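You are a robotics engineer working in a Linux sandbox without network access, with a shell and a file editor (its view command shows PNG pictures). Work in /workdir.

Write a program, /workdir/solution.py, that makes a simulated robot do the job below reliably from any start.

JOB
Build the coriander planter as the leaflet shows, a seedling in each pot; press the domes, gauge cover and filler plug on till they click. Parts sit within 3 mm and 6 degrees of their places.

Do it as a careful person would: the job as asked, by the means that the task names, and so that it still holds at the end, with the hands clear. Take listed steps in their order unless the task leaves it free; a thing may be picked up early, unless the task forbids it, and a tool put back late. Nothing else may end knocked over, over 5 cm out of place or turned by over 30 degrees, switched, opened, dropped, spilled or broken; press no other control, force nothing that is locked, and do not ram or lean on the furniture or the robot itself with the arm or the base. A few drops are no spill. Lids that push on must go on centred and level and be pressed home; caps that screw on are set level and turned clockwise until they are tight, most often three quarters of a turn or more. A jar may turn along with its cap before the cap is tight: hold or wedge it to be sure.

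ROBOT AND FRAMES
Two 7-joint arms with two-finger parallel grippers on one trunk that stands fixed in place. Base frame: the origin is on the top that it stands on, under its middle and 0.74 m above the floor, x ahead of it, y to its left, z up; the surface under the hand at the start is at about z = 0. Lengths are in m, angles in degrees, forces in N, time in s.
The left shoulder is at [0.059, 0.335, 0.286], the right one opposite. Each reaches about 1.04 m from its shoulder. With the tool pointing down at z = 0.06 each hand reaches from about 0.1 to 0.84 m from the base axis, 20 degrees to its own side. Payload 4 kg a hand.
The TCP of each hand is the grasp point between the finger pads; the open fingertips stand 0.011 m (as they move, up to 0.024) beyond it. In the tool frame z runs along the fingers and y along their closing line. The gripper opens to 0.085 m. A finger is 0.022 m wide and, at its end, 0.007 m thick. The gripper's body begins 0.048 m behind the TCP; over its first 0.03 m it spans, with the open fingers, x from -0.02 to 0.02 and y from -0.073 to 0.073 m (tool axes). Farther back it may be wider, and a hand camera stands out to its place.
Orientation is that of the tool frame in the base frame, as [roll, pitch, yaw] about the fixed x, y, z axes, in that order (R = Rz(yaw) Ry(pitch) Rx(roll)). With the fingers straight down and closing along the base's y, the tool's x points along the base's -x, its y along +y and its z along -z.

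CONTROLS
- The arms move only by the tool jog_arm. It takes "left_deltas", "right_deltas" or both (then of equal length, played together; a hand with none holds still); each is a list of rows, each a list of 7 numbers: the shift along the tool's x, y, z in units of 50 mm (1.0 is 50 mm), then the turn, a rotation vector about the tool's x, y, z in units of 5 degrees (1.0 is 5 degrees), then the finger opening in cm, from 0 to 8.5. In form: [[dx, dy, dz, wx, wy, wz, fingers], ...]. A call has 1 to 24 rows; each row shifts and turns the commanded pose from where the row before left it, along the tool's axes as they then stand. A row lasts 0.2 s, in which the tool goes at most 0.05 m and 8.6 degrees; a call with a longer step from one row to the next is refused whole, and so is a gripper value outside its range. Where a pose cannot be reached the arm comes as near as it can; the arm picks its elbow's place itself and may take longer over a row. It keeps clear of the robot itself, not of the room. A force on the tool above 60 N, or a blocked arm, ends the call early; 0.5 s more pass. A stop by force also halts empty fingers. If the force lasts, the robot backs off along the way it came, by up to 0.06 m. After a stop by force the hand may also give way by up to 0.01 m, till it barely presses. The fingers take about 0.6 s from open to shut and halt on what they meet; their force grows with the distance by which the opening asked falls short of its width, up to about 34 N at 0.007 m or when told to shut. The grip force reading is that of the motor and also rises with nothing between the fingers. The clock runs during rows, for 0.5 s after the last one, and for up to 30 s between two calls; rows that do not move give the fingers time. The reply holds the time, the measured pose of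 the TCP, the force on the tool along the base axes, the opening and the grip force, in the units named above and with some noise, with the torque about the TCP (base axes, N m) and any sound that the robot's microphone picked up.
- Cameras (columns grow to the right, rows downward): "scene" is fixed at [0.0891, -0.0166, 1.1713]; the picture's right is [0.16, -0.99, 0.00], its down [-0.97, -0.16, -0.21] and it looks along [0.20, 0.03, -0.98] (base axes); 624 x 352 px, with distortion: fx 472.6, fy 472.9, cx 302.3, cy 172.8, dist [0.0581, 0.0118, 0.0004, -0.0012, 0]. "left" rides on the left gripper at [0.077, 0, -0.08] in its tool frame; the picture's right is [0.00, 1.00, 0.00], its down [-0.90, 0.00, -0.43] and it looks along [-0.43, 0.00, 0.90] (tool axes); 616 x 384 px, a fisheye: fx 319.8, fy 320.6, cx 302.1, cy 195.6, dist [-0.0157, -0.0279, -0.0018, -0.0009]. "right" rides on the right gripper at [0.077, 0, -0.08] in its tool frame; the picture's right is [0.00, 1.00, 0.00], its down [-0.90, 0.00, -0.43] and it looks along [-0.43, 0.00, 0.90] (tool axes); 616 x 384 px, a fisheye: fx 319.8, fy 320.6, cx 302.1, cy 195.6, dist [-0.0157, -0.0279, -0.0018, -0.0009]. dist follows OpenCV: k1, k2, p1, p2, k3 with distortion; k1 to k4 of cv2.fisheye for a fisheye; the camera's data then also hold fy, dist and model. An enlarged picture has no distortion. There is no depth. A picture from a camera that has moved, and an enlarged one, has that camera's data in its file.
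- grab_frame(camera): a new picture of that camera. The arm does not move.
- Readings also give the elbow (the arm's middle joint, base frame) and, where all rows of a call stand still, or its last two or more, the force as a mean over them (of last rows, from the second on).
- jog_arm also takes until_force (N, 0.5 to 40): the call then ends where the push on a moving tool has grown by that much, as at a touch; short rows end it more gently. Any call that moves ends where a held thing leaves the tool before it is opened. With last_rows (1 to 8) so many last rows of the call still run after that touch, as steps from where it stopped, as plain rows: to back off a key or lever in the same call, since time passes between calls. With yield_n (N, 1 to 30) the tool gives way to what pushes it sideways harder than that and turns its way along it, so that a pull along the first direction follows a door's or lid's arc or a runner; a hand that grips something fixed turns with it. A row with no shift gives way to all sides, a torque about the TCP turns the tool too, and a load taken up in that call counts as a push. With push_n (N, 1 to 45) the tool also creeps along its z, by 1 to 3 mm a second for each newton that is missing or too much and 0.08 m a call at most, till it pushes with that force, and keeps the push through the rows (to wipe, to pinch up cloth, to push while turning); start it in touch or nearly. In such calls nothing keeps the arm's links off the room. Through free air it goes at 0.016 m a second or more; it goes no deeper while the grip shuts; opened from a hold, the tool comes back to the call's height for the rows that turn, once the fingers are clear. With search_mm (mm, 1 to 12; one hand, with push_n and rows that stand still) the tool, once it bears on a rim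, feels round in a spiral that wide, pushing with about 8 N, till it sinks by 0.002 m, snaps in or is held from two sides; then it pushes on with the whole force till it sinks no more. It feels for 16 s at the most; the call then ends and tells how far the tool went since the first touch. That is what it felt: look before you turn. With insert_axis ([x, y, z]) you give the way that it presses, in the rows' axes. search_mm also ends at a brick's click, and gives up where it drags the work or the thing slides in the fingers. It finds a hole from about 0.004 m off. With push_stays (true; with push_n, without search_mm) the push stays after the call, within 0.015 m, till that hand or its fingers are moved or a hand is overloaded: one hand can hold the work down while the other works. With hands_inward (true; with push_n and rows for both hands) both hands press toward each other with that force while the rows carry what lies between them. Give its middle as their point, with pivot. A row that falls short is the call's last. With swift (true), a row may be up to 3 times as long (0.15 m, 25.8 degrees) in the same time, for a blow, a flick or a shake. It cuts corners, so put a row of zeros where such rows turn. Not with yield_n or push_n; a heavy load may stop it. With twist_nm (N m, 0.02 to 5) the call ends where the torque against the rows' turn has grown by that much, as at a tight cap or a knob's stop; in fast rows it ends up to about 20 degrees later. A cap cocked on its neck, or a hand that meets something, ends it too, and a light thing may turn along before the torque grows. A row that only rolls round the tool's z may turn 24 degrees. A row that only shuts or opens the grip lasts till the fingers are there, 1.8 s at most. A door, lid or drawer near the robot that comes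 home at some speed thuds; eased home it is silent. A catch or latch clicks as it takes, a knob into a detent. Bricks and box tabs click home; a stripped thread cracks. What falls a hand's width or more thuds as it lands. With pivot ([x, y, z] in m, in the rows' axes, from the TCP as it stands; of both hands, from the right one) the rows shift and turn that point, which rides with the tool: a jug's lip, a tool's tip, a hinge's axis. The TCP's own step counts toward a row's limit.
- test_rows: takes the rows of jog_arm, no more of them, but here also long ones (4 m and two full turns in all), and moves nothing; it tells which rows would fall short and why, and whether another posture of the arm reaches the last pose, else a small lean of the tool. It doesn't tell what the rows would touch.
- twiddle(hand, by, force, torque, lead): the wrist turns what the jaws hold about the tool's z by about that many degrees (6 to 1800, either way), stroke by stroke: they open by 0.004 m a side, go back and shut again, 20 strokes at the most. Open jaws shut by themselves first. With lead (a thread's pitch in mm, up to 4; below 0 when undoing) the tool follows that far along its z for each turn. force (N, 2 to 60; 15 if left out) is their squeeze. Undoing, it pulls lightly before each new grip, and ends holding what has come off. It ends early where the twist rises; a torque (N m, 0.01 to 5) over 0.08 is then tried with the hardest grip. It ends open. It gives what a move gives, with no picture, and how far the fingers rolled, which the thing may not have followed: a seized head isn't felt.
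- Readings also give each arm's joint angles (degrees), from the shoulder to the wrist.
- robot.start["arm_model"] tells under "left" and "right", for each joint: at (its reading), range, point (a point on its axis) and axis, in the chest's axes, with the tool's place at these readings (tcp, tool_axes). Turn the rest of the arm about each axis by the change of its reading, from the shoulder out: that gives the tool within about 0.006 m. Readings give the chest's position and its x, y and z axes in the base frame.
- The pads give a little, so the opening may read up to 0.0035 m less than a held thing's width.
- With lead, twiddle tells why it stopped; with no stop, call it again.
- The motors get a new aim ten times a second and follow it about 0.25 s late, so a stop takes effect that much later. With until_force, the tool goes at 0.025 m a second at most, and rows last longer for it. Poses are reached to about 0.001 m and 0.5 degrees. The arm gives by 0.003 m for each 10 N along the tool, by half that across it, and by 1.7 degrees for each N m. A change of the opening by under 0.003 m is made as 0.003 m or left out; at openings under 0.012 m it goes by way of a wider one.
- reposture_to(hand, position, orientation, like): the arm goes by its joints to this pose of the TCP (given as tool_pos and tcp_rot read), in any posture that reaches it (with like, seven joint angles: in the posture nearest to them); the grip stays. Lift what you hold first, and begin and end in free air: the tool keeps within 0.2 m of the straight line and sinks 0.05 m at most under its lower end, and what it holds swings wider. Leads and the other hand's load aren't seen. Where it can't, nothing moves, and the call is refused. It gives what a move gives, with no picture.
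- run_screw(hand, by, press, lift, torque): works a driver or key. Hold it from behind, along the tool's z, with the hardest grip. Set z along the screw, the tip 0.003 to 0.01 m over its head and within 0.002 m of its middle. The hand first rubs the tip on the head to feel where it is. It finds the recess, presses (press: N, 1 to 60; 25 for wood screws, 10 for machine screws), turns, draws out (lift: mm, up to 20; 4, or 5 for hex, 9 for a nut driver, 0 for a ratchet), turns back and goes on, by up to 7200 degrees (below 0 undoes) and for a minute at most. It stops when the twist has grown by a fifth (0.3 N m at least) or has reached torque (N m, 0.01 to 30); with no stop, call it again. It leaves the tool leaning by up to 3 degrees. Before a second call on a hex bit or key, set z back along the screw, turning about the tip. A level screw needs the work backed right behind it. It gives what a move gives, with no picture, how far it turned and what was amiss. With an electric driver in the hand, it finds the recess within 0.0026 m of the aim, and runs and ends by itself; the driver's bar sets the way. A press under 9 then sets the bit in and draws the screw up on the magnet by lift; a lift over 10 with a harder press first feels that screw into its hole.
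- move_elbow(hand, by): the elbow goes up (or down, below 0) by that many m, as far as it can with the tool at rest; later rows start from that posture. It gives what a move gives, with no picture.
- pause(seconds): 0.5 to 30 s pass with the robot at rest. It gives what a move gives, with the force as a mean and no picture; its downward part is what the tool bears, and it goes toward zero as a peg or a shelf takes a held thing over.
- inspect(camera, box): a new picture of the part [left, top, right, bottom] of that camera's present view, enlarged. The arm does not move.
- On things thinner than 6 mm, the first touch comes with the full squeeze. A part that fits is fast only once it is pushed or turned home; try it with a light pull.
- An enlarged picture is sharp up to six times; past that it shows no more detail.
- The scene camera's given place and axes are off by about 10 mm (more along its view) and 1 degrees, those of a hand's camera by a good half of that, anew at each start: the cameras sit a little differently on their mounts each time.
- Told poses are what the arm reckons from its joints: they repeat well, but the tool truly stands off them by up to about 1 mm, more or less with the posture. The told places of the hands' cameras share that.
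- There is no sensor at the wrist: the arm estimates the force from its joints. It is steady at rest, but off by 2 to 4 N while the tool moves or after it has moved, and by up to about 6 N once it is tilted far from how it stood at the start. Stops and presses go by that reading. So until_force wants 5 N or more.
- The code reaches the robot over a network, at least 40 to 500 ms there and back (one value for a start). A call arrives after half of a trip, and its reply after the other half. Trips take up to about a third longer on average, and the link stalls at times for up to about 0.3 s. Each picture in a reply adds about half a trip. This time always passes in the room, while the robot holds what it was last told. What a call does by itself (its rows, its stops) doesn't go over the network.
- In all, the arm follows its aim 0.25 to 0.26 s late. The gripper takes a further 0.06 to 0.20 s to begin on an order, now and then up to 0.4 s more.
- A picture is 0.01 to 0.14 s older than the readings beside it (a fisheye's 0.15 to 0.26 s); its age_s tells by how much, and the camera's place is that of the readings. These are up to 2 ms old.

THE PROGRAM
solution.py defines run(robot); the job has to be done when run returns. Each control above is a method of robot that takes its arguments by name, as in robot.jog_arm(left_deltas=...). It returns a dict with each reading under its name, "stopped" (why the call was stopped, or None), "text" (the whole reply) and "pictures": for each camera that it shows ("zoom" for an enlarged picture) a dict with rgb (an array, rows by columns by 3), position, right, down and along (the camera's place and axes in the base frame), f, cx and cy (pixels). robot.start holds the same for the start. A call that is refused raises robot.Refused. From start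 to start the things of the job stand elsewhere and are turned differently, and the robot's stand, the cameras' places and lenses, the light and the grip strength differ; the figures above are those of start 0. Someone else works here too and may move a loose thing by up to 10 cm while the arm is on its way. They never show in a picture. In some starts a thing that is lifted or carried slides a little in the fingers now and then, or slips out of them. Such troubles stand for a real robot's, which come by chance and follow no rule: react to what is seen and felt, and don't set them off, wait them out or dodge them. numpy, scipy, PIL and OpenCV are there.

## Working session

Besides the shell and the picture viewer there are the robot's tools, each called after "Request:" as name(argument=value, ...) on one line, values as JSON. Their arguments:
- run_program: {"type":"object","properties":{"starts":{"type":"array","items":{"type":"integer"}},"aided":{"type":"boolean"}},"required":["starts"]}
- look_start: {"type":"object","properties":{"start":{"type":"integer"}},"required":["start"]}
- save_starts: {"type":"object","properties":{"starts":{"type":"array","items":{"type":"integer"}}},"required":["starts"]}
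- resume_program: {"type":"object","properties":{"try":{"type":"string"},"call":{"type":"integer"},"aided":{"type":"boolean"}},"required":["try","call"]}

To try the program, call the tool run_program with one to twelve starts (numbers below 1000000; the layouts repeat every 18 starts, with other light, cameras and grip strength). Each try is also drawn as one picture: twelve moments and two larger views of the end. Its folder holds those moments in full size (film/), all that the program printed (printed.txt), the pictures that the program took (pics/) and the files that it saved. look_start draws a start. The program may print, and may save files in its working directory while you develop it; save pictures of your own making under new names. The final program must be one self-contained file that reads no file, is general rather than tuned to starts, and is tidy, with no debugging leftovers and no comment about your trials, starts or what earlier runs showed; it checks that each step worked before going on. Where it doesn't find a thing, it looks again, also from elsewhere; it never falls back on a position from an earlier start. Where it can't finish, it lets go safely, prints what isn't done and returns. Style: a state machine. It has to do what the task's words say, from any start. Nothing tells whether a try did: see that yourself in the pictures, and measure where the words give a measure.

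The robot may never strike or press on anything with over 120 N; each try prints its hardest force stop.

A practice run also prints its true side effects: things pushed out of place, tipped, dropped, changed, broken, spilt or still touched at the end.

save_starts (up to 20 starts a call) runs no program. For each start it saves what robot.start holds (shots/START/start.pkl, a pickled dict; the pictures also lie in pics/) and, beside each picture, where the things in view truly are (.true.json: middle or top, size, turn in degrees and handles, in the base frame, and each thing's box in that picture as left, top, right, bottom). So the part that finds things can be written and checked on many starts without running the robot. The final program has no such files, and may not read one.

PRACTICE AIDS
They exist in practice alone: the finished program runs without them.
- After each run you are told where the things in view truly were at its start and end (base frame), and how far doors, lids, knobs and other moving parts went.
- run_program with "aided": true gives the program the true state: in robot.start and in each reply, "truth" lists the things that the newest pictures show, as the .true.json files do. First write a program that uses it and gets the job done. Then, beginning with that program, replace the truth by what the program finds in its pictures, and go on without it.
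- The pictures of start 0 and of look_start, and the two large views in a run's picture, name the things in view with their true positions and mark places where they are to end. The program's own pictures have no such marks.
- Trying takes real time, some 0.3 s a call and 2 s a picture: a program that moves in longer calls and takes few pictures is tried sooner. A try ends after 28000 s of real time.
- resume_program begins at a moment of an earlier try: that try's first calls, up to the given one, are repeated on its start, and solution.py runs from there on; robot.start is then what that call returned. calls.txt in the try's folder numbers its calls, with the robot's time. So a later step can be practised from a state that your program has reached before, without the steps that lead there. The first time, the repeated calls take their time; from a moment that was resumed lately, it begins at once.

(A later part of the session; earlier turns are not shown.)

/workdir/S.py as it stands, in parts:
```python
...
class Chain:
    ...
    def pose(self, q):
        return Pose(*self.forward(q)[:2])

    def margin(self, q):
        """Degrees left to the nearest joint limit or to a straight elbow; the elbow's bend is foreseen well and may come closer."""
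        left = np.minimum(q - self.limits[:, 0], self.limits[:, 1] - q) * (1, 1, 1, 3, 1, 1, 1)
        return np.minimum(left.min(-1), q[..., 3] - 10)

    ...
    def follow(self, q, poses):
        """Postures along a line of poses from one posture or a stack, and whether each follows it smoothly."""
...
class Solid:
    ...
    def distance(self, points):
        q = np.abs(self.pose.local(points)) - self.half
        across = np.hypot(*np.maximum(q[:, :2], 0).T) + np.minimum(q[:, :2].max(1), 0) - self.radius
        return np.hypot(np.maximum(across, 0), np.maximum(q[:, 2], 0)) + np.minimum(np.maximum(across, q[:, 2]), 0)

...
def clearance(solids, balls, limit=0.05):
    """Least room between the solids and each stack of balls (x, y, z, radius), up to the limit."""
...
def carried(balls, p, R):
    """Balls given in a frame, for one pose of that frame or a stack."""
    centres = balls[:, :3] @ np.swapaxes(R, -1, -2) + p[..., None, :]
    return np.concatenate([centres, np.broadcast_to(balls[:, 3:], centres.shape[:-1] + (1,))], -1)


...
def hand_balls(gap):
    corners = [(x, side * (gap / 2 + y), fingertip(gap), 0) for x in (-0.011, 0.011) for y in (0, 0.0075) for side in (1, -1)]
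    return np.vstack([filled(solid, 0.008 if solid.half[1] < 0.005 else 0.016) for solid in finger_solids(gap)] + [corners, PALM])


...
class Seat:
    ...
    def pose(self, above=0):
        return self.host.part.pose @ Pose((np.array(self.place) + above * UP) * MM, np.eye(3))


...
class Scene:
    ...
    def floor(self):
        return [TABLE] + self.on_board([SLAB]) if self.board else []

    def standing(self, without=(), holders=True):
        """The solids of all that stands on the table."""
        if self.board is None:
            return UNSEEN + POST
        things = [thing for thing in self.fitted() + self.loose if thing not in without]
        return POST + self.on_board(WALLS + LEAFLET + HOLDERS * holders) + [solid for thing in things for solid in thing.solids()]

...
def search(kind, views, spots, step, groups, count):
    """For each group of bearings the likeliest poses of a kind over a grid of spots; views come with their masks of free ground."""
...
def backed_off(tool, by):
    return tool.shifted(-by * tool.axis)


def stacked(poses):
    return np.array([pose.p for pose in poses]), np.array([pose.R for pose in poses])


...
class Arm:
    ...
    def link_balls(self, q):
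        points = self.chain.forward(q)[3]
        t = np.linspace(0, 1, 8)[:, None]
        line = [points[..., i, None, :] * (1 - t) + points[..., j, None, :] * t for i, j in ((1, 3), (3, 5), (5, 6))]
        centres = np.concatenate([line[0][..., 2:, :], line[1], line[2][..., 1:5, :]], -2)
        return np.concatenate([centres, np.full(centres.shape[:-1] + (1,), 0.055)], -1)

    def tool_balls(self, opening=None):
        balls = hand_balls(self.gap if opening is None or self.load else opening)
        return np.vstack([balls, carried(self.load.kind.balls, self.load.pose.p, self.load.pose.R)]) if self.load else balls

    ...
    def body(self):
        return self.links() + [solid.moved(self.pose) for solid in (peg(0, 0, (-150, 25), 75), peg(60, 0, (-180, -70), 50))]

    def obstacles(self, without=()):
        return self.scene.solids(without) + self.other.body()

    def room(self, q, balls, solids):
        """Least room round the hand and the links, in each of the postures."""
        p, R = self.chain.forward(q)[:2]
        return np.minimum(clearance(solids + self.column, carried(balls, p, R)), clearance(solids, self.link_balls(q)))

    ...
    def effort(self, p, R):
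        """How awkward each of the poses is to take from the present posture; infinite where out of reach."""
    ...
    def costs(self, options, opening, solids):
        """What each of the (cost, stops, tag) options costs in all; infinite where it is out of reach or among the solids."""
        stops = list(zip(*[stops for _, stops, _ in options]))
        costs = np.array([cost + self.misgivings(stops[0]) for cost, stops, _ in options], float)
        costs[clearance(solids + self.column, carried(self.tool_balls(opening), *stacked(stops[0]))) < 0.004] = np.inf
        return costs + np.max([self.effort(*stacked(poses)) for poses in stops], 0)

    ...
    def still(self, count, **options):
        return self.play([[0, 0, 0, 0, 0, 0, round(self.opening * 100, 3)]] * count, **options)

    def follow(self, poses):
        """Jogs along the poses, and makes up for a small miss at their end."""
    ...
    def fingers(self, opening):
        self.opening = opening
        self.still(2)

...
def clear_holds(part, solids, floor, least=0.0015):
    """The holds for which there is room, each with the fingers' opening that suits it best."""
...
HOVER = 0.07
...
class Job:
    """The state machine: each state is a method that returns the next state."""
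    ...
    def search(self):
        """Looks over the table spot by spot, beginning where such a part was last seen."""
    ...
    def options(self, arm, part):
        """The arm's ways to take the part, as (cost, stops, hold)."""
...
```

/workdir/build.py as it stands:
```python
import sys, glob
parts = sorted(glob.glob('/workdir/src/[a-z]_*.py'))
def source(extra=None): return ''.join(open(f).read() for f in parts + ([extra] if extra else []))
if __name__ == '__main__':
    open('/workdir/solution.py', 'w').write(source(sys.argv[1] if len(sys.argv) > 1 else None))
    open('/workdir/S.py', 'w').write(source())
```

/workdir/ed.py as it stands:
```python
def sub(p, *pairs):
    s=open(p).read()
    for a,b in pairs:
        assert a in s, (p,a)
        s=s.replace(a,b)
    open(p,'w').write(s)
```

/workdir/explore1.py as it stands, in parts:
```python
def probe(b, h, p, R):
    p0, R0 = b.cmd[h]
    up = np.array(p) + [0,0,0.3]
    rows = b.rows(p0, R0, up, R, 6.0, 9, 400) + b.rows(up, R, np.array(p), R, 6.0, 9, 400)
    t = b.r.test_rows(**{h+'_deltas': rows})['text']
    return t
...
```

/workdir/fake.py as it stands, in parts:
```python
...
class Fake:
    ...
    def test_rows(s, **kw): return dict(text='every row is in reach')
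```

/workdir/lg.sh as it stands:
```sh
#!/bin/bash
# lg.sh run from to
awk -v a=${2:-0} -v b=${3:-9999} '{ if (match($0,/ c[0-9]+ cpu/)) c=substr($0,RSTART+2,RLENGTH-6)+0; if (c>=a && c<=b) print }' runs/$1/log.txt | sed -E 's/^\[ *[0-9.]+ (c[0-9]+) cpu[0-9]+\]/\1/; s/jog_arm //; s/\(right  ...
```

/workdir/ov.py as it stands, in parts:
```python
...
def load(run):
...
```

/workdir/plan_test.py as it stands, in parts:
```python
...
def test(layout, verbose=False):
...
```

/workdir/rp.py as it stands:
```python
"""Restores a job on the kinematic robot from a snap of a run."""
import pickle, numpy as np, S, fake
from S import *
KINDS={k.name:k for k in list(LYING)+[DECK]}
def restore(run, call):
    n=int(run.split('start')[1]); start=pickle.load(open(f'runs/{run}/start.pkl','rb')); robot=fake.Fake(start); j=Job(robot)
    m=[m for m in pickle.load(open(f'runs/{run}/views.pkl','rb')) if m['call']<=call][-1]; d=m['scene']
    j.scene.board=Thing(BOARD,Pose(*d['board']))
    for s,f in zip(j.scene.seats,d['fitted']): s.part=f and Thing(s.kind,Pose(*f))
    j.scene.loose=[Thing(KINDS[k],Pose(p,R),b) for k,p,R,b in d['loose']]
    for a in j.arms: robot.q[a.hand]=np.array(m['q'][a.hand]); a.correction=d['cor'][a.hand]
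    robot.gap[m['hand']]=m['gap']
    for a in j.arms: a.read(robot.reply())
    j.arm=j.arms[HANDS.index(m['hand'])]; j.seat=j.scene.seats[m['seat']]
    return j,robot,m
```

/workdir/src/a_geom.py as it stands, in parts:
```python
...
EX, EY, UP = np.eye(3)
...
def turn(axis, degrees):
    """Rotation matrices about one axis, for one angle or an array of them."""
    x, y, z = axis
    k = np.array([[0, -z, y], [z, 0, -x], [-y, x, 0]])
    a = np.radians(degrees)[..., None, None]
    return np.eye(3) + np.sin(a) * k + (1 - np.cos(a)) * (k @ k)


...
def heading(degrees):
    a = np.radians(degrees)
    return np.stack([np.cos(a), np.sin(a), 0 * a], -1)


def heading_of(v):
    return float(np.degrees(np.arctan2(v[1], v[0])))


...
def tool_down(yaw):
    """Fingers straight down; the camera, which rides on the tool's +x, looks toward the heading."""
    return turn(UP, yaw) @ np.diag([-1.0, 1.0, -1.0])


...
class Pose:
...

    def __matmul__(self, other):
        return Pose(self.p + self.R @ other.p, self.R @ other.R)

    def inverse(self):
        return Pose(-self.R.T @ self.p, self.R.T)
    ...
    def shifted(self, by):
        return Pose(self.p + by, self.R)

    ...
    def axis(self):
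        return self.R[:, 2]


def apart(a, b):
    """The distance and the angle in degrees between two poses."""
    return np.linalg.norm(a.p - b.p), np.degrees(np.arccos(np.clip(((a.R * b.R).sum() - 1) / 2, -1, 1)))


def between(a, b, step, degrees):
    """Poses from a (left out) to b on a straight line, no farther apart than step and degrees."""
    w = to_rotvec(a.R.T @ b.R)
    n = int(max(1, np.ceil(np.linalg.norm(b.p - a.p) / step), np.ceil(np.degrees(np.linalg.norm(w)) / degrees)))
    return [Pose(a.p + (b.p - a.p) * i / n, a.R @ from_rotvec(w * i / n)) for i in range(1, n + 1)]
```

```bash
cd /workdir && python3 - <<'EOF'
from ed import sub
sub('src/a_geom.py',("""    def __matmul__(self, other):
        return Pose(self.p + self.R @ other.p, self.R @ other.R)
""","""    def __matmul__(self, other):
        R = self.R @ other.R
        return Pose(self.p + self.R @ other.p, 1.5 * R - 0.5 * R @ R.T @ R)  # squared up, lest rounding errors grow
"""))
EOF
python3 build.py x_debug.py; cat > t18.py <<'EOF'
import plan_test as P, sys, traceback
from plan_test import *
class Stop(Exception): pass
f=Arm.first_reachable
def fr(self,options,opening=None,tries=10):
    r=f(self,options,opening,tries)
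    if r is None:
        print('NO WAY',self.hand,self.q,self.pose.p.round(3),'n',len(options), 'load', self.load and (self.load.pose.p, self.load.pose.axis))
        if options:
            c=self.costs(options,opening,self.obstacles()); print('finite',np.isfinite(c).sum(),'room now',self.room(self.q,self.tool_balls(opening),self.obstacles()))
            for i in np.argsort(c)[:5]:
                stops=options[i][1]; solids=self.obstacles(); balls=self.tool_balls(opening)
                out=[bool(fn(stops,solids,lambda p:True)) for fn in (self.jog_route,self.joint_route)]
                out2=[bool(fn(stops,[],lambda p:True)) for fn in (self.jog_route,self.joint_route)]
                print(f'{c[i]:.1f}',stops[0].p.round(3),stops[0].axis.round(2),'ignoring room',out,'ignoring links too',out2,'end',clearance(solids+self.column,carried(balls,stops[0].p,stops[0].R)).round(4))
        pickle.dump((self.hand,self.q,options),open('tmp/noway.pkl','wb')) if 0 else None
        raise Stop
    return r
Arm.first_reachable=fr
for l in sys.argv[1:]:
    try: test(l)
    except Stop: pass
EOF
export OMP_NUM_THREADS=1 OPENBLAS_NUM_THREADS=1; timeout 300 python3 t18.py 014_start19 014_start24
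```

```text
NO WAY right [-35.5 -10.5  -3.1 134.6 -10.4  63.2 147.5] [ 0.211 -0.366  0.219] n 52 load None
finite 3 room now 0.03054542680223337
5.0 [ 0.229 -0.425  0.104] [-0.04  0.57 -0.82] ignoring room [False, False] ignoring links too [False, True] end 0.0097
6.0 [ 0.216 -0.424  0.104] [ 0.11  0.56 -0.82] ignoring room [False, False] ignoring links too [False, True] end 0.0125
8.3 [ 0.201 -0.307  0.074] [ 0.29 -0.84 -0.45] ignoring room [False, False] ignoring links too [False, False] end 0.0102
inf [ 0.226 -0.377  0.127] [ 0.  0. -1.] ignoring room [False, False] ignoring links too [False, False] end 0.0324
inf [ 0.226 -0.377  0.127] [ 0.  0. -1.] ignoring room [False, False] ignoring links too [False, False] end 0.0201
NO WAY right [  64.2   32.8   68.7  123.     4.5   65.9 -125.4] [ 0.268 -0.398  0.201] n 83 load None
finite 24 room now 0.05
5.1 [ 0.201 -0.511  0.104] [ 0.25  0.52 -0.82] ignoring room [False, False] ignoring links too [False, True] end 0.0176
5.3 [ 0.212 -0.515  0.104] [ 0.11  0.56 -0.82] ignoring room [False, False] ignoring links too [False, True] end 0.0093
5.3 [ 0.183 -0.513  0.095] [ 0.46  0.54 -0.71] ignoring room [False, False] ignoring links too [False, True] end 0.0187
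5.7 [ 0.201 -0.511  0.104] [ 0.25  0.52 -0.82] ignoring room [False, False] ignoring links too [False, True] end 0.0367
5.7 [ 0.177 -0.52   0.084] [ 0.53  0.62 -0.57] ignoring room [False, False] ignoring links too [False, True] end 0.0043
```

```bash
cd /workdir && grep -E "fall short" runs/014_start22/log.txt | cut -c1-420; W=200 ./lg.sh 014_start22 196 204; python3 - <<'EOF'
from rp import *
for call in (202,233):
    j,robot,m=restore('014_start22',call); arm=j.arm
    part=min([p for p in j.scene.loose if p.kind is j.seat.kind],key=lambda p:np.linalg.norm(p.middle-arm.pose.p))
    hs=clear_holds(part,j.scene.standing([part])+arm.column+arm.other.column,j.scene.floor())
    h=min(hs,key=lambda h:apart(backed_off(h.tool,HOVER),arm.pose)[0]*500+apart(h.tool,arm.pose)[1])
    col=j.arms[0].column
    print(arm.hand,part.middle,part.pose.axis,len(hs),h.tool.p,h.tool.axis,h.tool.R[:,0],[clearance(col,carried(hand_balls(h.opening),backed_off(h.tool,b).p,h.tool.R)).round(4) for b in (0.055,0.03,0)])
    for h in hs:
        e=[a.effort(*stacked([h.tool]))[0] for a in j.arms]
        if np.isfinite(e).any() and call==202: print('  ',f'{h.cost:.1f}',h.tool.axis.round(2),h.tool.R[:,0].round(2),np.round(e,1),clearance(col,carried(hand_balls(h.opening),h.tool.p,h.tool.R)).round(4))
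EOF
```

```text
[ 416.0 c203 cpu84]     left hand would fall short: row 3 (row 3: the arm would meet the robot's body; short by 0.005 m and 0.0 degrees; no clear posture reaches the last pose from here; it does with the tool turned by [-4.0, 11.0, 9.0] degrees about the base axes)
[ 471.3 c234 cpu96]     left hand would fall short: row 3 (row 3: the arm would meet the robot's body; short by 0.006 m and 0.0 degrees; no clear posture reaches the last pose from here; it does with the tool turned by [-5.0, 11.0, 9.0] degrees about the base axes)
c199 GRASP left pot@[145, 369, 22] ax[-0.58, 0.78, 0.23] b0.92
c203 left hand would fall short: row 3 (row 3: the arm would meet the robot's body; short by 0.005 m and 0.0 degrees; no clear posture reaches the last pose from here; it does with the tool turned by 
c203 SETBACK grasp the pot is out of reach this way
c203 SETBACK grasp the pot is out of reach this way
c203 RECOVER left 
left [0.14491301 0.3694253  0.02220266] [-0.57658693  0.78282858  0.23393787] 15 [0.14939681 0.37831834 0.03911277] [-0.71743372  0.20993894 -0.66423979] [-0.30164845  0.76585964  0.56786198] [np.float64(0.0428), np.float64(0.0273), np.float64(0.0098)]
   7.1 [ 0.36 -0.78 -0.51] [-0.69  0.14 -0.71] [1.2 inf] 0.0016
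   7.1 [ 0.36 -0.78 -0.51] [ 0.69 -0.14  0.71] [1.8 inf] 0.0016
   6.3 [ 0.17 -0.72 -0.67] [-0.76  0.34 -0.56] [1.4 inf] 0.0034
   6.3 [ 0.17 -0.72 -0.67] [ 0.76 -0.34  0.56] [ 2. inf] 0.0034
   5.9 [ 0.04 -0.65 -0.76] [-0.78  0.46 -0.43] [1.9 inf] 0.005
   5.9 [ 0.04 -0.65 -0.76] [ 0.78 -0.46  0.43] [2.5 inf] 0.005
   10.2 [-0.55  0.36 -0.75] [-0.38  0.7   0.61] [1.5 1.2] 0.0017
   9.2 [-0.72  0.21 -0.66] [-0.3   0.77  0.57] [0.2 2.6] 0.0098
   10.2 [-0.55  0.36 -0.75] [ 0.38 -0.7  -0.61] [2.1 2.1] 0.0017
   9.2 [-0.72  0.21 -0.66] [ 0.3  -0.77 -0.57] [1.  3.4] 0.0098
   10.4 [-0.65  0.57 -0.5 ] [-0.17  0.53  0.83] [0.7 1.4] 0.0029
left [0.14497202 0.36908342 0.02123402] [-0.57177482  0.78322998  0.24418097] 13 [0.14962912 0.3778202  0.03823883] [-0.72064887  0.21861233 -0.65793149] [-0.29483962  0.76225807  0.57622239] [np.float64(0.043), np.float64(0.0274), np.float64(0.0098)]
```

View /workdir/shots/4/pics/000_scene.png

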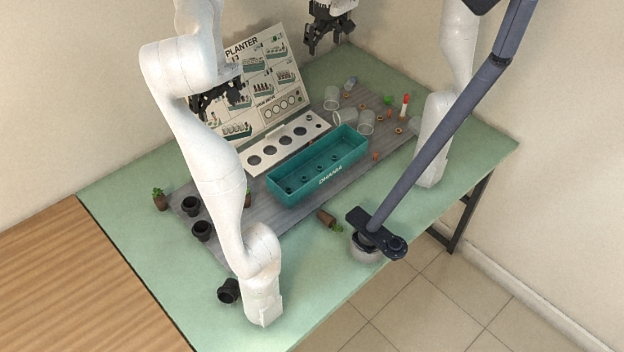

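```bash
cd /workdir && cat > x_probe.py <<'EOF'

import pickle, re
def run(robot):
    j = Job(robot); rng = np.random.default_rng(1); out = []
    while len(out) < 260:
        arm = j.arms[rng.integers(2)]; base = arm if rng.random() < 0.7 else arm.other
        az = rng.uniform(-110, 110); gap = rng.uniform(0.028, 0.075); arm.opening = gap
        R = turn(UP, az + rng.uniform(-100, 100)) @ turn(EY, rng.uniform(0, 62)) @ tool_down(rng.uniform(0, 360))
        z = rng.uniform(0.02, 0.12); balls = hand_balls(gap)
        foot = base.chain.shoulder * (1, 1, 0)
        for r in np.arange(0.25, 0.03, -0.001):
            tool = Pose(foot + r * heading(az) + z * UP, R)
            c = clearance(base.column, carried(balls, tool.p, tool.R))
            if c < 0.0: break
        else: continue
        if carried(balls, tool.p, tool.R)[:, 2].min() < 0: continue
        hover = tool.shifted(0.06 * heading(az) + 0.0 * UP)
        poses = between(arm.pose, hover, 0.04, 7) + between(hover, tool, 0.02, 7)
        path, good = arm.chain.follow(arm.q, poses)
        if not good or arm.chain.margin(path).min() < 8 or clearance(arm.other.body(), arm.link_balls(path)).min() < 0.03: continue
        rows = arm.rows([hover, tool])
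        text = robot.test_rows(**{arm.hand + "_deltas": rows})["text"]
        out.append((arm.hand, base.hand, az, gap, tool.p, tool.R, c, text))
    pickle.dump(out, open('probe.pkl', 'wb'))
    for o in out[:3]: print(o[-1][:300])
EOF
python3 build.py x_probe.py
```

```text
(no output)
```

Request:
run_program(starts=[22])

```text
start 22: the program ran to its end; ended at 98 s after 260 calls; force stops 0; side effects: none; picture: runs/017_start22/film.png
truly, at the start (base frame, m): planter deck middle [0.455, -0.085, 0.028], turned -90.0 degrees; clay wick middle [0.305, -0.441, 0.03], turned 28.0 degrees; plant pot middle [0.422, 0.297, 0.038], turned 111.0 degrees; coriander seedling middle [0.339, 0.165, 0.059], turned 173.0 degrees; clay wick middle [0.203, -0.257, 0.03], turned 8.0 degrees; plant pot middle [0.146, 0.369, 0.023], turned -179.0 degrees; coriander seedling middle [0.125, 0.023, 0.018], turned 95.0 degrees; clay wick middle [0.377, -0.134, 0.03], turned 166.0 degrees; plant pot middle [0.331, 0.322, 0.038], turned -56.0 degrees; coriander seedling middle [0.504, 0.351, 0.047], turned -10.0 degrees; clay wick middle [0.295, -0.277, 0.03], turned 30.0 degrees; plant pot middle [0.406, 0.184, 0.038], turned -2.0 degrees; coriander seedling middle [0.512, 0.217, 0.059], turned -146.0 degrees; gauge float middle [0.27, -0.47, 0.067], turned -90.0 degrees; plant dome middle [0.188, -0.459, 0.038], turned 80.0 degrees; plant dome middle [0.318, -0.335, 0.051], turned -90.0 degrees
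truly, at the end (base frame, m): planter deck middle [0.455, -0.085, 0.028], turned -90.0 degrees; clay wick middle [0.305, -0.441, 0.03], turned 28.0 degrees; plant pot middle [0.422, 0.297, 0.038], turned 111.0 degrees; coriander seedling middle [0.339, 0.165, 0.059], turned 173.0 degrees; clay wick middle [0.203, -0.257, 0.03], turned 8.0 degrees; plant pot middle [0.146, 0.369, 0.023], turned -179.0 degrees; coriander seedling middle [0.125, 0.023, 0.018], turned 95.0 degrees; clay wick middle [0.377, -0.134, 0.03], turned 166.0 degrees; plant pot middle [0.331, 0.322, 0.038], turned -56.0 degrees; coriander seedling middle [0.504, 0.351, 0.047], turned -10.0 degrees; clay wick middle [0.295, -0.277, 0.03], turned 30.0 degrees; plant pot middle [0.406, 0.184, 0.038], turned -2.0 degrees; coriander seedling middle [0.512, 0.217, 0.059], turned -146.0 degrees; gauge float middle [0.27, -0.47, 0.067], turned -90.0 degrees; plant dome middle [0.188, -0.459, 0.038], turned 80.0 degrees; plant dome middle [0.318, -0.335, 0.051], turned -90.0 degrees
left hand would fall short: row 2 (row 2: the arm would meet the robot's body; short by 0.02 m and 0.0 degrees; no clear posture reaches the last pose from here)
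every row is in reach
every row is in reach
```

```bash
cd /workdir && cat > t19.py <<'EOF'
from rp import *
import re
j,robot,m=restore('014_start22',202); arms={a.hand:a for a in j.arms}
out=pickle.load(open('runs/017_start22/probe.pkl','rb')); rows=[]
import collections; why=collections.Counter()
for hand,base,az,gap,p,R,c,text in out:
    s=0
    if 'fall short' in text:
        w=re.search(r'\(row (\d): ([^;]*); short by ([\d.]+) m and ([\d.]+)',text); why[(w[1],w[2])]+=1
        if w[1]=='1' or 'body' not in w[2]: continue
        s=float(w[3])
    B=carried(hand_balls(gap),p,R); d=np.min([sol.distance(B[:,:3])-B[:,3] for sol in arms[base].column],0); i=d.argmin()
    foot=arms[base].chain.shoulder*(1,1,0); loc=hand_balls(gap)[i]
    rows.append((hand[0]+base[0],heading_of(B[i,:3]-foot),B[i,2]*1000,s*1000,*(loc*1000),gap*1000,(p-foot)[0],(p-foot)[1]))
print(why,len(rows))
for r in sorted(rows,key=lambda r:(r[6]//20,r[1])): print(r[0],'az %4.0f z %3.0f s %2.0f | %3.0f %3.0f %4.0f r%.0f g%.0f'%r[1:9], end='\n' if 0 else ' ## ')
EOF
python3 t19.py | fold -w 230 | head -70
```

```text
Counter({('2', "the arm would meet the robot's body"): 151, ('1', "the arm would meet the robot's body"): 32}) 228
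rl az -123 z 220 s  0 |  56  24 -151 r27 g30 ## rl az -104 z 191 s  0 |  56 -24 -151 r27 g61 ## lr az   34 z 204 s 18 |  56  24 -151 r27 g48 ## lr az   39 z 202 s  0 |  56  24 -151 r27 g45 ## lr az   66 z 204 s  0 |  56 -24 -151 r
27 g64 ## lr az   72 z 212 s  0 |  56 -24 -151 r27 g35 ## lr az   73 z 181 s  0 |  56  24 -151 r27 g65 ## lr az   75 z 238 s  0 |  56  24 -151 r27 g46 ## lr az   80 z 220 s  0 |  56 -24 -151 r27 g54 ## lr az   98 z 263 s  0 |  56 
 24 -151 r27 g35 ## lr az  119 z 226 s 13 |  56 -24 -151 r27 g51 ## ll az -113 z 150 s  0 |  81   0  -98 r24 g68 ## rl az  -90 z 226 s  0 |  81   0  -98 r24 g73 ## rr az  -84 z 191 s  0 |  81   0  -98 r24 g38 ## ll az  -83 z 201 s
  0 |  81   0  -98 r24 g74 ## rl az  -79 z 215 s  0 |  81   0  -98 r24 g68 ## ll az  -78 z 209 s  0 |  81   0  -98 r24 g44 ## rl az  -74 z 236 s  0 |  81   0  -98 r24 g71 ## rl az  -73 z 237 s  0 |  81   0  -98 r24 g31 ## rr az  -
71 z 219 s  0 |  81   0  -98 r24 g43 ## rr az  -70 z 202 s  0 |  81   0  -98 r24 g57 ## rr az  -69 z 207 s  0 |  81   0  -98 r24 g40 ## rr az  -68 z 198 s  0 |  81   0  -98 r24 g42 ## rr az  -58 z 203 s  0 |  81   0  -98 r24 g73 #
# rr az  -51 z 227 s  0 |  81   0  -98 r24 g72 ## ll az  -50 z 207 s  0 |  81   0  -98 r24 g30 ## ll az  -38 z 199 s  0 |  81   0  -98 r24 g28 ## rr az  -36 z 196 s  0 |  81   0  -98 r24 g32 ## ll az  -36 z 225 s 10 |  81   0  -98
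 r24 g38 ## rr az  -32 z 230 s  0 |  81   0  -98 r24 g40 ## rr az  -31 z 150 s  0 |  81   0  -98 r24 g68 ## rr az  -27 z 203 s  0 |  81   0  -98 r24 g38 ## rr az  -22 z 192 s  4 |  81   0  -98 r24 g46 ## rr az    4 z 168 s  8 |  8
1   0  -98 r24 g46 ## ll az   10 z 179 s  0 |  81   0  -98 r24 g35 ## ll az   12 z 124 s  5 |  81   0  -98 r24 g53 ## ll az   20 z 212 s  0 |  81   0  -98 r24 g30 ## rr az   24 z 192 s  0 |  81   0  -98 r24 g51 ## rr az   33 z 198
 s  0 |  81   0  -98 r24 g34 ## ll az   33 z 152 s  8 |  81   0  -98 r24 g32 ## rr az   34 z 207 s 16 |  81   0  -98 r24 g46 ## rr az   35 z 224 s  0 |  81   0  -98 r24 g43 ## rr az   36 z 222 s  0 |  81   0  -98 r24 g45 ## rr az 
  39 z 225 s  0 |  81   0  -98 r24 g47 ## rr az   40 z 225 s  6 |  81   0  -98 r24 g32 ## lr az   42 z 169 s  0 |  81   0  -98 r24 g67 ## lr az   51 z 196 s  0 |  81   0  -98 r24 g34 ## rr az   52 z 147 s  8 |  81   0  -98 r24 g53
 ## rr az   56 z 218 s  0 |  81   0  -98 r24 g65 ## rr az   56 z 232 s 10 |  81   0  -98 r24 g45 ## rr az   58 z 196 s  0 |  81   0  -98 r24 g74 ## rr az   60 z 213 s  0 |  81   0  -98 r24 g53 ## rr az   61 z 234 s  0 |  81   0  -
98 r24 g71 ## rr az   64 z 188 s  0 |  81   0  -98 r24 g40 ## lr az   70 z 123 s  0 |  81   0  -98 r24 g67 ## rr az   74 z 201 s  0 |  81   0  -98 r24 g30 ## lr az   94 z 220 s  0 |  81   0  -98 r24 g56 ## rr az   99 z 222 s  0 | 
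 81   0  -98 r24 g65 ## rr az  102 z 165 s  0 |  81   0  -98 r24 g38 ## lr az  119 z 188 s  0 | -38   0  -94 r22 g67 ## rr az  144 z 201 s  0 |  81   0  -98 r24 g63 ## rr az  -63 z 199 s 11 |   8 -62  -62 r7 g70 ## ll az  -27 z 15
8 s 18 |  -7  60  -64 r7 g30 ## lr az   19 z 198 s 16 |  -7 -62  -72 r7 g58 ## rr az   20 z 202 s 16 |  -7 -61  -68 r7 g46 ## lr az   46 z 142 s 22 |   7  62  -69 r7 g49 ## lr az   72 z 204 s  0 |   7  63  -75 r7 g66 ## lr az  120
 z 204 s  0 |   7  62  -74 r7 g62 ## rr az  -95 z 198 s  6 |   8 -60  -59 r7 g61 ## rr az  -23 z 111 s 34 |  -8 -54  -52 r7 g34 ## rr az   57 z 101 s 26 |   8 -56  -53 r7 g40 ## lr az  123 z 103 s 19 |   8 -55  -42 r7 g53 ## rl az
 -104 z  98 s 13 |  -8  58  -31 r7 g65 ## rr az  -80 z 113 s 19 |   8 -61  -32 r7 g71 ## rr az  -63 z  74 s 33 |   8  42  -25 r7 g33 ## ll az  -61 z  56 s 23 |  -8 -41  -25 r7 g31 ## ll az  -56 z 153 s 14 |  -8  59  -32 r7 g68 ## 
rr az  -48 z 139 s 23 |   8 -59  -31 r7 g66 ## ll az  -46 z 140 s 21 |  -8  46  -26 r7 g41 ## rr az  -39 z  64 s 31 |   8 -44  -25 r7 g37 ## ll az  -35 z 130 s  8 | -13 -35  -24 r7 g55 ## rr az  -31 z 112 s 25 |  -8 -55  -29 r7 g6
0 ## rr az  -30 z 138 s 23 |  -8 -57  -30 r7 g62 ## rr az  -23 z  53 s 36 |   8 -40  -25 r7 g29 ## ll az   -0 z 142 s 19 |   8  61  -33 r7 g72 ## rr az    6 z 128 s  8 |  13 -34  -24 r7 g55 ## rr az    9 z 136 s 30 |  -8 -44  -25 
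r7 g37 ## ll az   10 z  58 s 19 |  -8  60  -32 r7 g68 ## rr az   12 z  94 s 15 | -13 -24  -21 r7 g33 ## rr az   14 z 163 s 21 |   8 -52  -28 r7 g53 ## ll az   19 z 127 s 24 |  -8  49  -27 r7 g47 ## lr az   25 z  65 s 24 |  -8 -53 
 -28 r7 g54 ## ll az   39 z 127 s 25 |  -8  53  -28 r7 g55 ## ll az   40 z  95 s 24 |  -8  53  -28 r7 g54 ## rr az   42 z 137 s 29 |  -8 -43  -25 r7 g35 ## rr az   42 z 140 s 10 | -13 -40  -26 r7 g66 ## rr az   59 z  96 s 18 |  -8
 -56  -30 r7 g60 ## lr az   96 z 127 s 11 |   8  60  -32 r7 g70 ## rr az -109 z  65 s  8 |  11 -35   16 r0 g70 ## rr az -103 z  80 s  9 |  11 -37   19 r0 g58 ## rr az  -89 z  44 s  4 |  11 -31   19 r0 g62 ## ll az  -88 z 128 s  5 
| -11  35   20 r0 g56 ## rr az  -79 z 123 s  7 |  11 -36   16 r0 g72 ## ll az  -70 z  76 s  7 | -11 -40   18 r0 g65 ## rr az  -70 z  50 s 15 |  11  43   16 r0 g71 ## ll az  -69 z 103 s  5 | -11 -42   17 r0 g69 ## ll az  -66 z  58 
s 15 |  11  37   19 r0 g58 ## rr az  -59 z  69 s 28 |   5  32    8 r6 g48 ## rr az  -59 z  42 s 10 |  11 -40   18 r0 g65 ## ll az  -59 z  19 s 13 |  -5 -27   10 r6 g38 ## ll az  -55 z  96 s  7 | -11 -40   18 r0 g65 ## rr az  -52 z
  56 s 15 |  11 -43   16 r0 g71 ## ll az  -48 z  57 s  0 | -11  35   16 r0 g70 ## ll az  -46 z  80 s  9 | -11 -37   19 r0 g58 ## ll az  -43 z  98 s 24 |  -5  27   10 r6 g37 ## ll az  -42 z  97 s 13 |  -5  26   10 r6 g36 ## rr az  
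-36 z  32 s 15 |  11 -44   16 r0 g72 ## ll az  -29 z 119 s 18 |   5  41    5 r6 g66 ## ll az  -21 z  61 s 19 |  11  39   18 r0 g64 ## ll az  -16 z  49 s 24 |  -5  30    9 r6 g43 ## ll az  -13 z 115 s  9 |  11  36   16 r0 g71 ## ll
 az   -8 z  61 s  8 | -11 -35   16 r0 g70 ## rr az   -7 z  64 s 17 | -11 -38   19 r0 g61 ## rr az   -4 z 115 s 13 | -11 -41   17 r0 g67 ## ll az   -0 z  84 s 14 | -11  42   17 r0 g69 ## ll az    2 z  67 s 23 |  -5  34    8 r6 g52 
## rr az    6 z 109 s  9 |  11  42   17 r0 g69 ## rr az    7 z  31 s 10 |  11 -42   17 r0 g69 ## rr az    8 z  59 s 22 |   5  36    7 r6 g55 ## rr az    9 z  17 s  0 | -11 -40   18 r0 g66 ## ll az   12 z  79 s 12 |  11  36   20 r0
 g56 ## rr az   16 z  39 s 11 |  11  44   15 r0 g73 ## rr az   17 z  44 s 14 |  11  43   16 r0 g70 ## rr az   18 z 103 s 18 | -11 -39   18 r0 g63 ## rr az   24 z  66 s 12 |  11 -40   18 r0 g64 ## ll az   30 z  62 s 14 | -11  37   
19 r0 g60 ## ll az   33 z  85 s 16 |  11  38   19 r0 g62 ## rr az   38 z 106 s 11 |  11 -44   15 r0 g73 ## rr az   42 z 122 s  5 | -11  36   16 r0 g72 ## lr az   46 z  84 s 11 |  11 -41   17 r0 g67 ## rr az   47 z  42 s  0 |  11  
32   18 r0 g63 ## rr az   49 z 119 s 11 | -11 -43   16 r0 g72 ## rr az   54 z  70 s 13 |  11  40   18 r0 g64 ## ll az   56 z 114 s 23 |  -5  36    7 r6 g56 ## ll az   80 z 124 s 12 | -11  40   18 r0 g66 ## rr az   90 z 105 s 21 | 
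  5 -26   10 r6 g37 ## lr az   94 z  42 s 10 |  11  44   15 r0 g73 ## ll az -111 z  93 s  0 | -11  30   22 r0 g45 ## ll az -110 z  66 s  6 | -11  31   21 r0 g48 ## rl az -103 z 112 s 10 | -11  28   22 r0 g41 ## rr az -100 z  18 s 
 0 |  11  23   24 r0 g32 ## ll az  -92 z  56 s 19 | -11  23   24 r0 g31 ## ll az  -89 z  73 s  6 | -11  29   22 r0 g44 ## ll az  -87 z 111 s  7 |  11  34   21 r0 g52 ## ll az  -86 z  46 s  0 | -11  33   21 r0 g51 ## ll az  -81 z  
77 s  0 | -11  20   23 r0 g41 ## rr az  -77 z  40 s 10 |  11  33   21 r0 g51 ## ll az  -76 z  21 s  0 | -11 -32   21 r0 g48 ## ll az  -73 z  80 s 10 |  11  34   20 r0 g54 ## rl az  -72 z  91 s 24 |  11  22   24 r0 g30 ## ll az  -7
0 z  31 s 15 | -11 -29   22 r0 g43 ## ll az  -67 z  89 s  9 | -11  29   22 r0 g43 ## ll az  -64 z  78 s 10 |  11  33   21 r0 g52 ## ll az  -64 z  64 s  4 |  11  29   22 r0 g43 ## rr az  -63 z  90 s 14 |  11 -29   22 r0 g44 ## ll a
z  -56 z 109 s 18 | -11  31   21 r0 g48 ## ll az  -54 z  27 s  5 |  11 -22   24 r0 g29 ## rl az  -52 z  48 s  0 | -11  29   22 r0 g42 ## ll az  -48 z  40 s  0 | -11  25   23 r0 g34 ## ll az  -47 z 100 s 15 |  11  35   20 r0 g55 ##
 rr az  -46 z  95 s 14 |  11 -23   24 r0 g32 ## rr az  -44 z 114 s 12 |  11 -29   22 r0 g43 ## rr az  -42 z 108 s 24 | -11 -34   21 r0 g53 ## ll az  -41 z  25 s  0 | -11 -26   23 r0 g38 ## ll az  -40 z  92 s  9 | -11 -31   21 r0 g
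48 ## ll az  -40 z  58 s 10 |  11 -33   21 r0 g51 ## ll az  -34 z  67 s  0 | -11  22   22 r0 g43 ## rr az  -32 z  53 s 23 | -11 -32   21 r0 g48 ## ll az  -31 z  95 s 12 |  11  29   22 r0 g42 ## ll az  -31 z  52 s  7 |  11  29   22
 r0 g43 ## rr az  -30 z 118 s  0 |  11  18   23 r0 g35 ## ll az  -30 z  99 s  6 |  11  25   23 r0 g34 ## ll az  -28 z  21 s  0 | -11  31   21 r0 g48 ## rr az  -26 z 117 s 20 |  11 -31   21 r0 g48 ## ll az  -18 z  68 s  5 | -11  25
   23 r0 g35 ## ll az  -17 z  56 s  0 |  11 -23   22 r0 g47 ## ll az  -14 z  65 s 25 |  11  26   23 r0 g38 ## ll az  -14 z  83 s  0 | -11 -17   23 r0 g34 ## ll az  -13 z  65 s 10 |  11  24   23 r0 g34 ## rr az  -12 z 118 s 21 | -1
1 -28   22 r0 g41 ## rr az   -9 z  50 s 19 |  11  26   23 r0 g37 ## rr az   -8 z  85 s 14 |  11 -31   21 r0 g48 ## ll az   -8 z  96 s 21 | -11  25   23 r0 g34 ## ll az   -6 z 105 s  6 | -11  33   21 r0 g51 ## ll az   -4 z  70 s 20
 |  11  26   23 r0 g38 ## rr az    4 z 101 s 25 | -11 -27   23 r0 g40 ## ll az    5 z  59 s  9 | -11  32   21 r0 g50 ## ll az    5 z  82 s  4 | -11  23   24 r0 g32 ## rr az   11 z  71 s  5 | -11  22   22 r0 g44 ## rr az   13 z  40
 s  8 |  11  31   22 r0 g47 ## rr az   14 z  57 s  9 | -11 -26   23 r0 g36 ## rr az   15 z  87 s  0 | -11  16   24 r0 g32 ## ll az   15 z  67 s 14 | -11  32   21 r0 g48 ## ll az   15 z  79 s 16 | -11  32   21 r0 g49 ## rr az   15 
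z 114 s 11 | -11 -25   21 r0 g50 ## ll az   15 z 103 s 26 | -11  23   24 r0 g31 ## rr az   19 z  94 s  9 | -11 -27   23 r0 g39 ## rr az   19 z  82 s 16 |  11 -32   21 r0 g48 ## rr az   21 z  89 s  0 | -11  26   21 r0 g52 ## rr az 
  25 z 115 s  6 |  11  32   21 r0 g48 ## rr az   26 z 102 s  0 | -11  20   23 r0 g39 ## rr az   33 z  58 s  0 | -11 -25   23 r0 g34 ## lr az   39 z  70 s  0 |  11 -23   24 r0 g31 ## rr az   42 z  27 s 25 | -11 -24   23 r0 g34 ## r
r az   44 z  59 s 10 |  11 -35   20 r0 g54 ## lr az   45 z  80 s  7 | -11 -26   23 r0 g37 ## rr az   46 z  51 s  7 |  11 -23   24 r0 g31 ## ll az   47 z 110 s 20 | -11  23   24 r0 g30 ## lr az   49 z  26 s  0 | -11 -26   23 r0 g37
 ## rr az   50 z 104 s 11 | -11  32   21 r0 g50 ## ll az   55 z  75 s 17 | -11  29   22 r0 g44 ## rr az   65 z  26 s  0 | -11  33   21 r0 g52 ## rr az   67 z  76 s  4 | -11  25   23 r0 g35 ## rr az   73 z  50 s  0 | -11  30   22 r
0 g45 ## rr az   73 z  78 s  0 | -11  25   21 r0 g49 ## lr az   84 z  33 s 17 |  11 -27   23 r0 g40 ## lr az   84 z  68 s 15 | -11 -33   21 r0 g51 ## lr az  102 z 129 s  6 | -11 -30   22 r0 g46 ## 
```

```bash
cd /workdir && cat > t19.py <<'EOF'
from rp import *
import re, sys
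j,robot,m=restore('014_start22',202); arms={a.hand:a for a in j.arms}
out=pickle.load(open(f'runs/{sys.argv[1]}/probe.pkl','rb'))
for G in (0.085,0.03):
  rows=[]
  for hand,base,az,gap,p,R,c,text in out:
    s=0
    if 'fall short' in text:
        w=re.search(r'\(row (\d): ([^;]*); short by ([\d.]+) m and ([\d.]+)',text)
        if w[1]=='1' or 'body' not in w[2]: continue
        s=float(w[3])
    H=hand_balls(G); B=carried(H,p,R); d=np.min([sol.distance(B[:,:3])-B[:,3] for sol in arms[base].column],0); i=d.argmin()
    rows.append((H[i,2]>-0.085, s*1000, d[i]*1000, B[i,2]*1000))
  r=np.array(rows)
  for f in (1,0):
    a=r[(r[:,0]==f)&(r[:,1]>0)]; b=r[(r[:,0]==f)&(r[:,1]==0)]
    print(G,'fingers' if f else 'palm','refused n',len(a),'margin pct',np.percentile(a[:,1]+a[:,2],[0,10,50,90,100]).round(0),'allowed n',len(b),'clearance',len(b) and np.percentile(b[:,2],[0,10,50,90,100]).round(0))
EOF
python3 t19.py 017_start22; python3 - <<'EOF'
from ed import sub
sub('/workdir/x_probe.py',("    while len(out) < 260:","    for a in j.arms: a.fingers(0.03); a.still(4)\n    while len(out) < 120:"),("gap = rng.uniform(0.028, 0.075)","gap = 0.03"),("    for o in out[:3]: print(o[-1][:300])\n",""))
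EOF
python3 build.py x_probe.py
```

```text
0.085 fingers refused n 143 margin pct [-1.  6. 11. 14. 21.] allowed n 24 clearance [-7. -3.  7. 13. 19.]
0.085 palm refused n 8 margin pct [ 3.  4.  8.  9. 10.] allowed n 53 clearance [-1. -1. -0. -0.  9.]
0.03 fingers refused n 137 margin pct [-9.  6. 19. 31. 35.] allowed n 27 clearance [-9. -2. -1.  2. 10.]
0.03 palm refused n 14 margin pct [ 3.  5.  9. 19. 24.] allowed n 50 clearance [-1. -1. -0. -0. -0.]
```

Request:
run_program(starts=[22])

```text
start 22: the program ran to its end; ended at 54 s after 124 calls; force stops 0; side effects: none; picture: runs/018_start22/film.png
truly, at the start (base frame, m): planter deck middle [0.455, -0.085, 0.028], turned -90.0 degrees; clay wick middle [0.305, -0.441, 0.03], turned 28.0 degrees; plant pot middle [0.422, 0.297, 0.038], turned 111.0 degrees; coriander seedling middle [0.339, 0.165, 0.059], turned 173.0 degrees; clay wick middle [0.203, -0.257, 0.03], turned 8.0 degrees; plant pot middle [0.146, 0.369, 0.023], turned -179.0 degrees; coriander seedling middle [0.125, 0.023, 0.018], turned 95.0 degrees; clay wick middle [0.377, -0.134, 0.03], turned 166.0 degrees; plant pot middle [0.331, 0.322, 0.038], turned -56.0 degrees; coriander seedling middle [0.504, 0.351, 0.047], turned -10.0 degrees; clay wick middle [0.295, -0.277, 0.03], turned 30.0 degrees; plant pot middle [0.406, 0.184, 0.038], turned -2.0 degrees; coriander seedling middle [0.512, 0.217, 0.059], turned -146.0 degrees; gauge float middle [0.27, -0.47, 0.067], turned -90.0 degrees; plant dome middle [0.188, -0.459, 0.038], turned 80.0 degrees; plant dome middle [0.318, -0.335, 0.051], turned -90.0 degrees
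truly, at the end (base frame, m): planter deck middle [0.455, -0.085, 0.028], turned -90.0 degrees; clay wick middle [0.305, -0.441, 0.03], turned 28.0 degrees; plant pot middle [0.422, 0.297, 0.038], turned 111.0 degrees; coriander seedling middle [0.339, 0.165, 0.059], turned 173.0 degrees; clay wick middle [0.203, -0.257, 0.03], turned 8.0 degrees; plant pot middle [0.146, 0.369, 0.023], turned -179.0 degrees; coriander seedling middle [0.125, 0.023, 0.018], turned 95.0 degrees; clay wick middle [0.377, -0.134, 0.03], turned 166.0 degrees; plant pot middle [0.331, 0.322, 0.038], turned -56.0 degrees; coriander seedling middle [0.504, 0.351, 0.047], turned -10.0 degrees; clay wick middle [0.295, -0.277, 0.03], turned 30.0 degrees; plant pot middle [0.406, 0.184, 0.038], turned -2.0 degrees; coriander seedling middle [0.512, 0.217, 0.059], turned -146.0 degrees; gauge float middle [0.27, -0.47, 0.067], turned -90.0 degrees; plant dome middle [0.188, -0.459, 0.038], turned 80.0 degrees; plant dome middle [0.318, -0.335, 0.051], turned -90.0 degrees
```

```bash
cd /workdir && python3 t19.py 018_start22
```

```text
0.085 fingers refused n 76 margin pct [-13.  -9.   3.  21.  54.] allowed n 8 clearance [-6. -5. -2.  5.  6.]
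0.085 palm refused n 8 margin pct [-5.  2. 10. 20. 33.] allowed n 18 clearance [-1. -1. -0. -0. -0.]
0.03 fingers refused n 82 margin pct [ 4.  5. 11. 14. 57.] allowed n 6 clearance [-1. -1. -0. -0. -0.]
0.03 palm refused n 2 margin pct [5. 5. 6. 8. 8.] allowed n 20 clearance [-1. -1. -0. -0. -0.]
```

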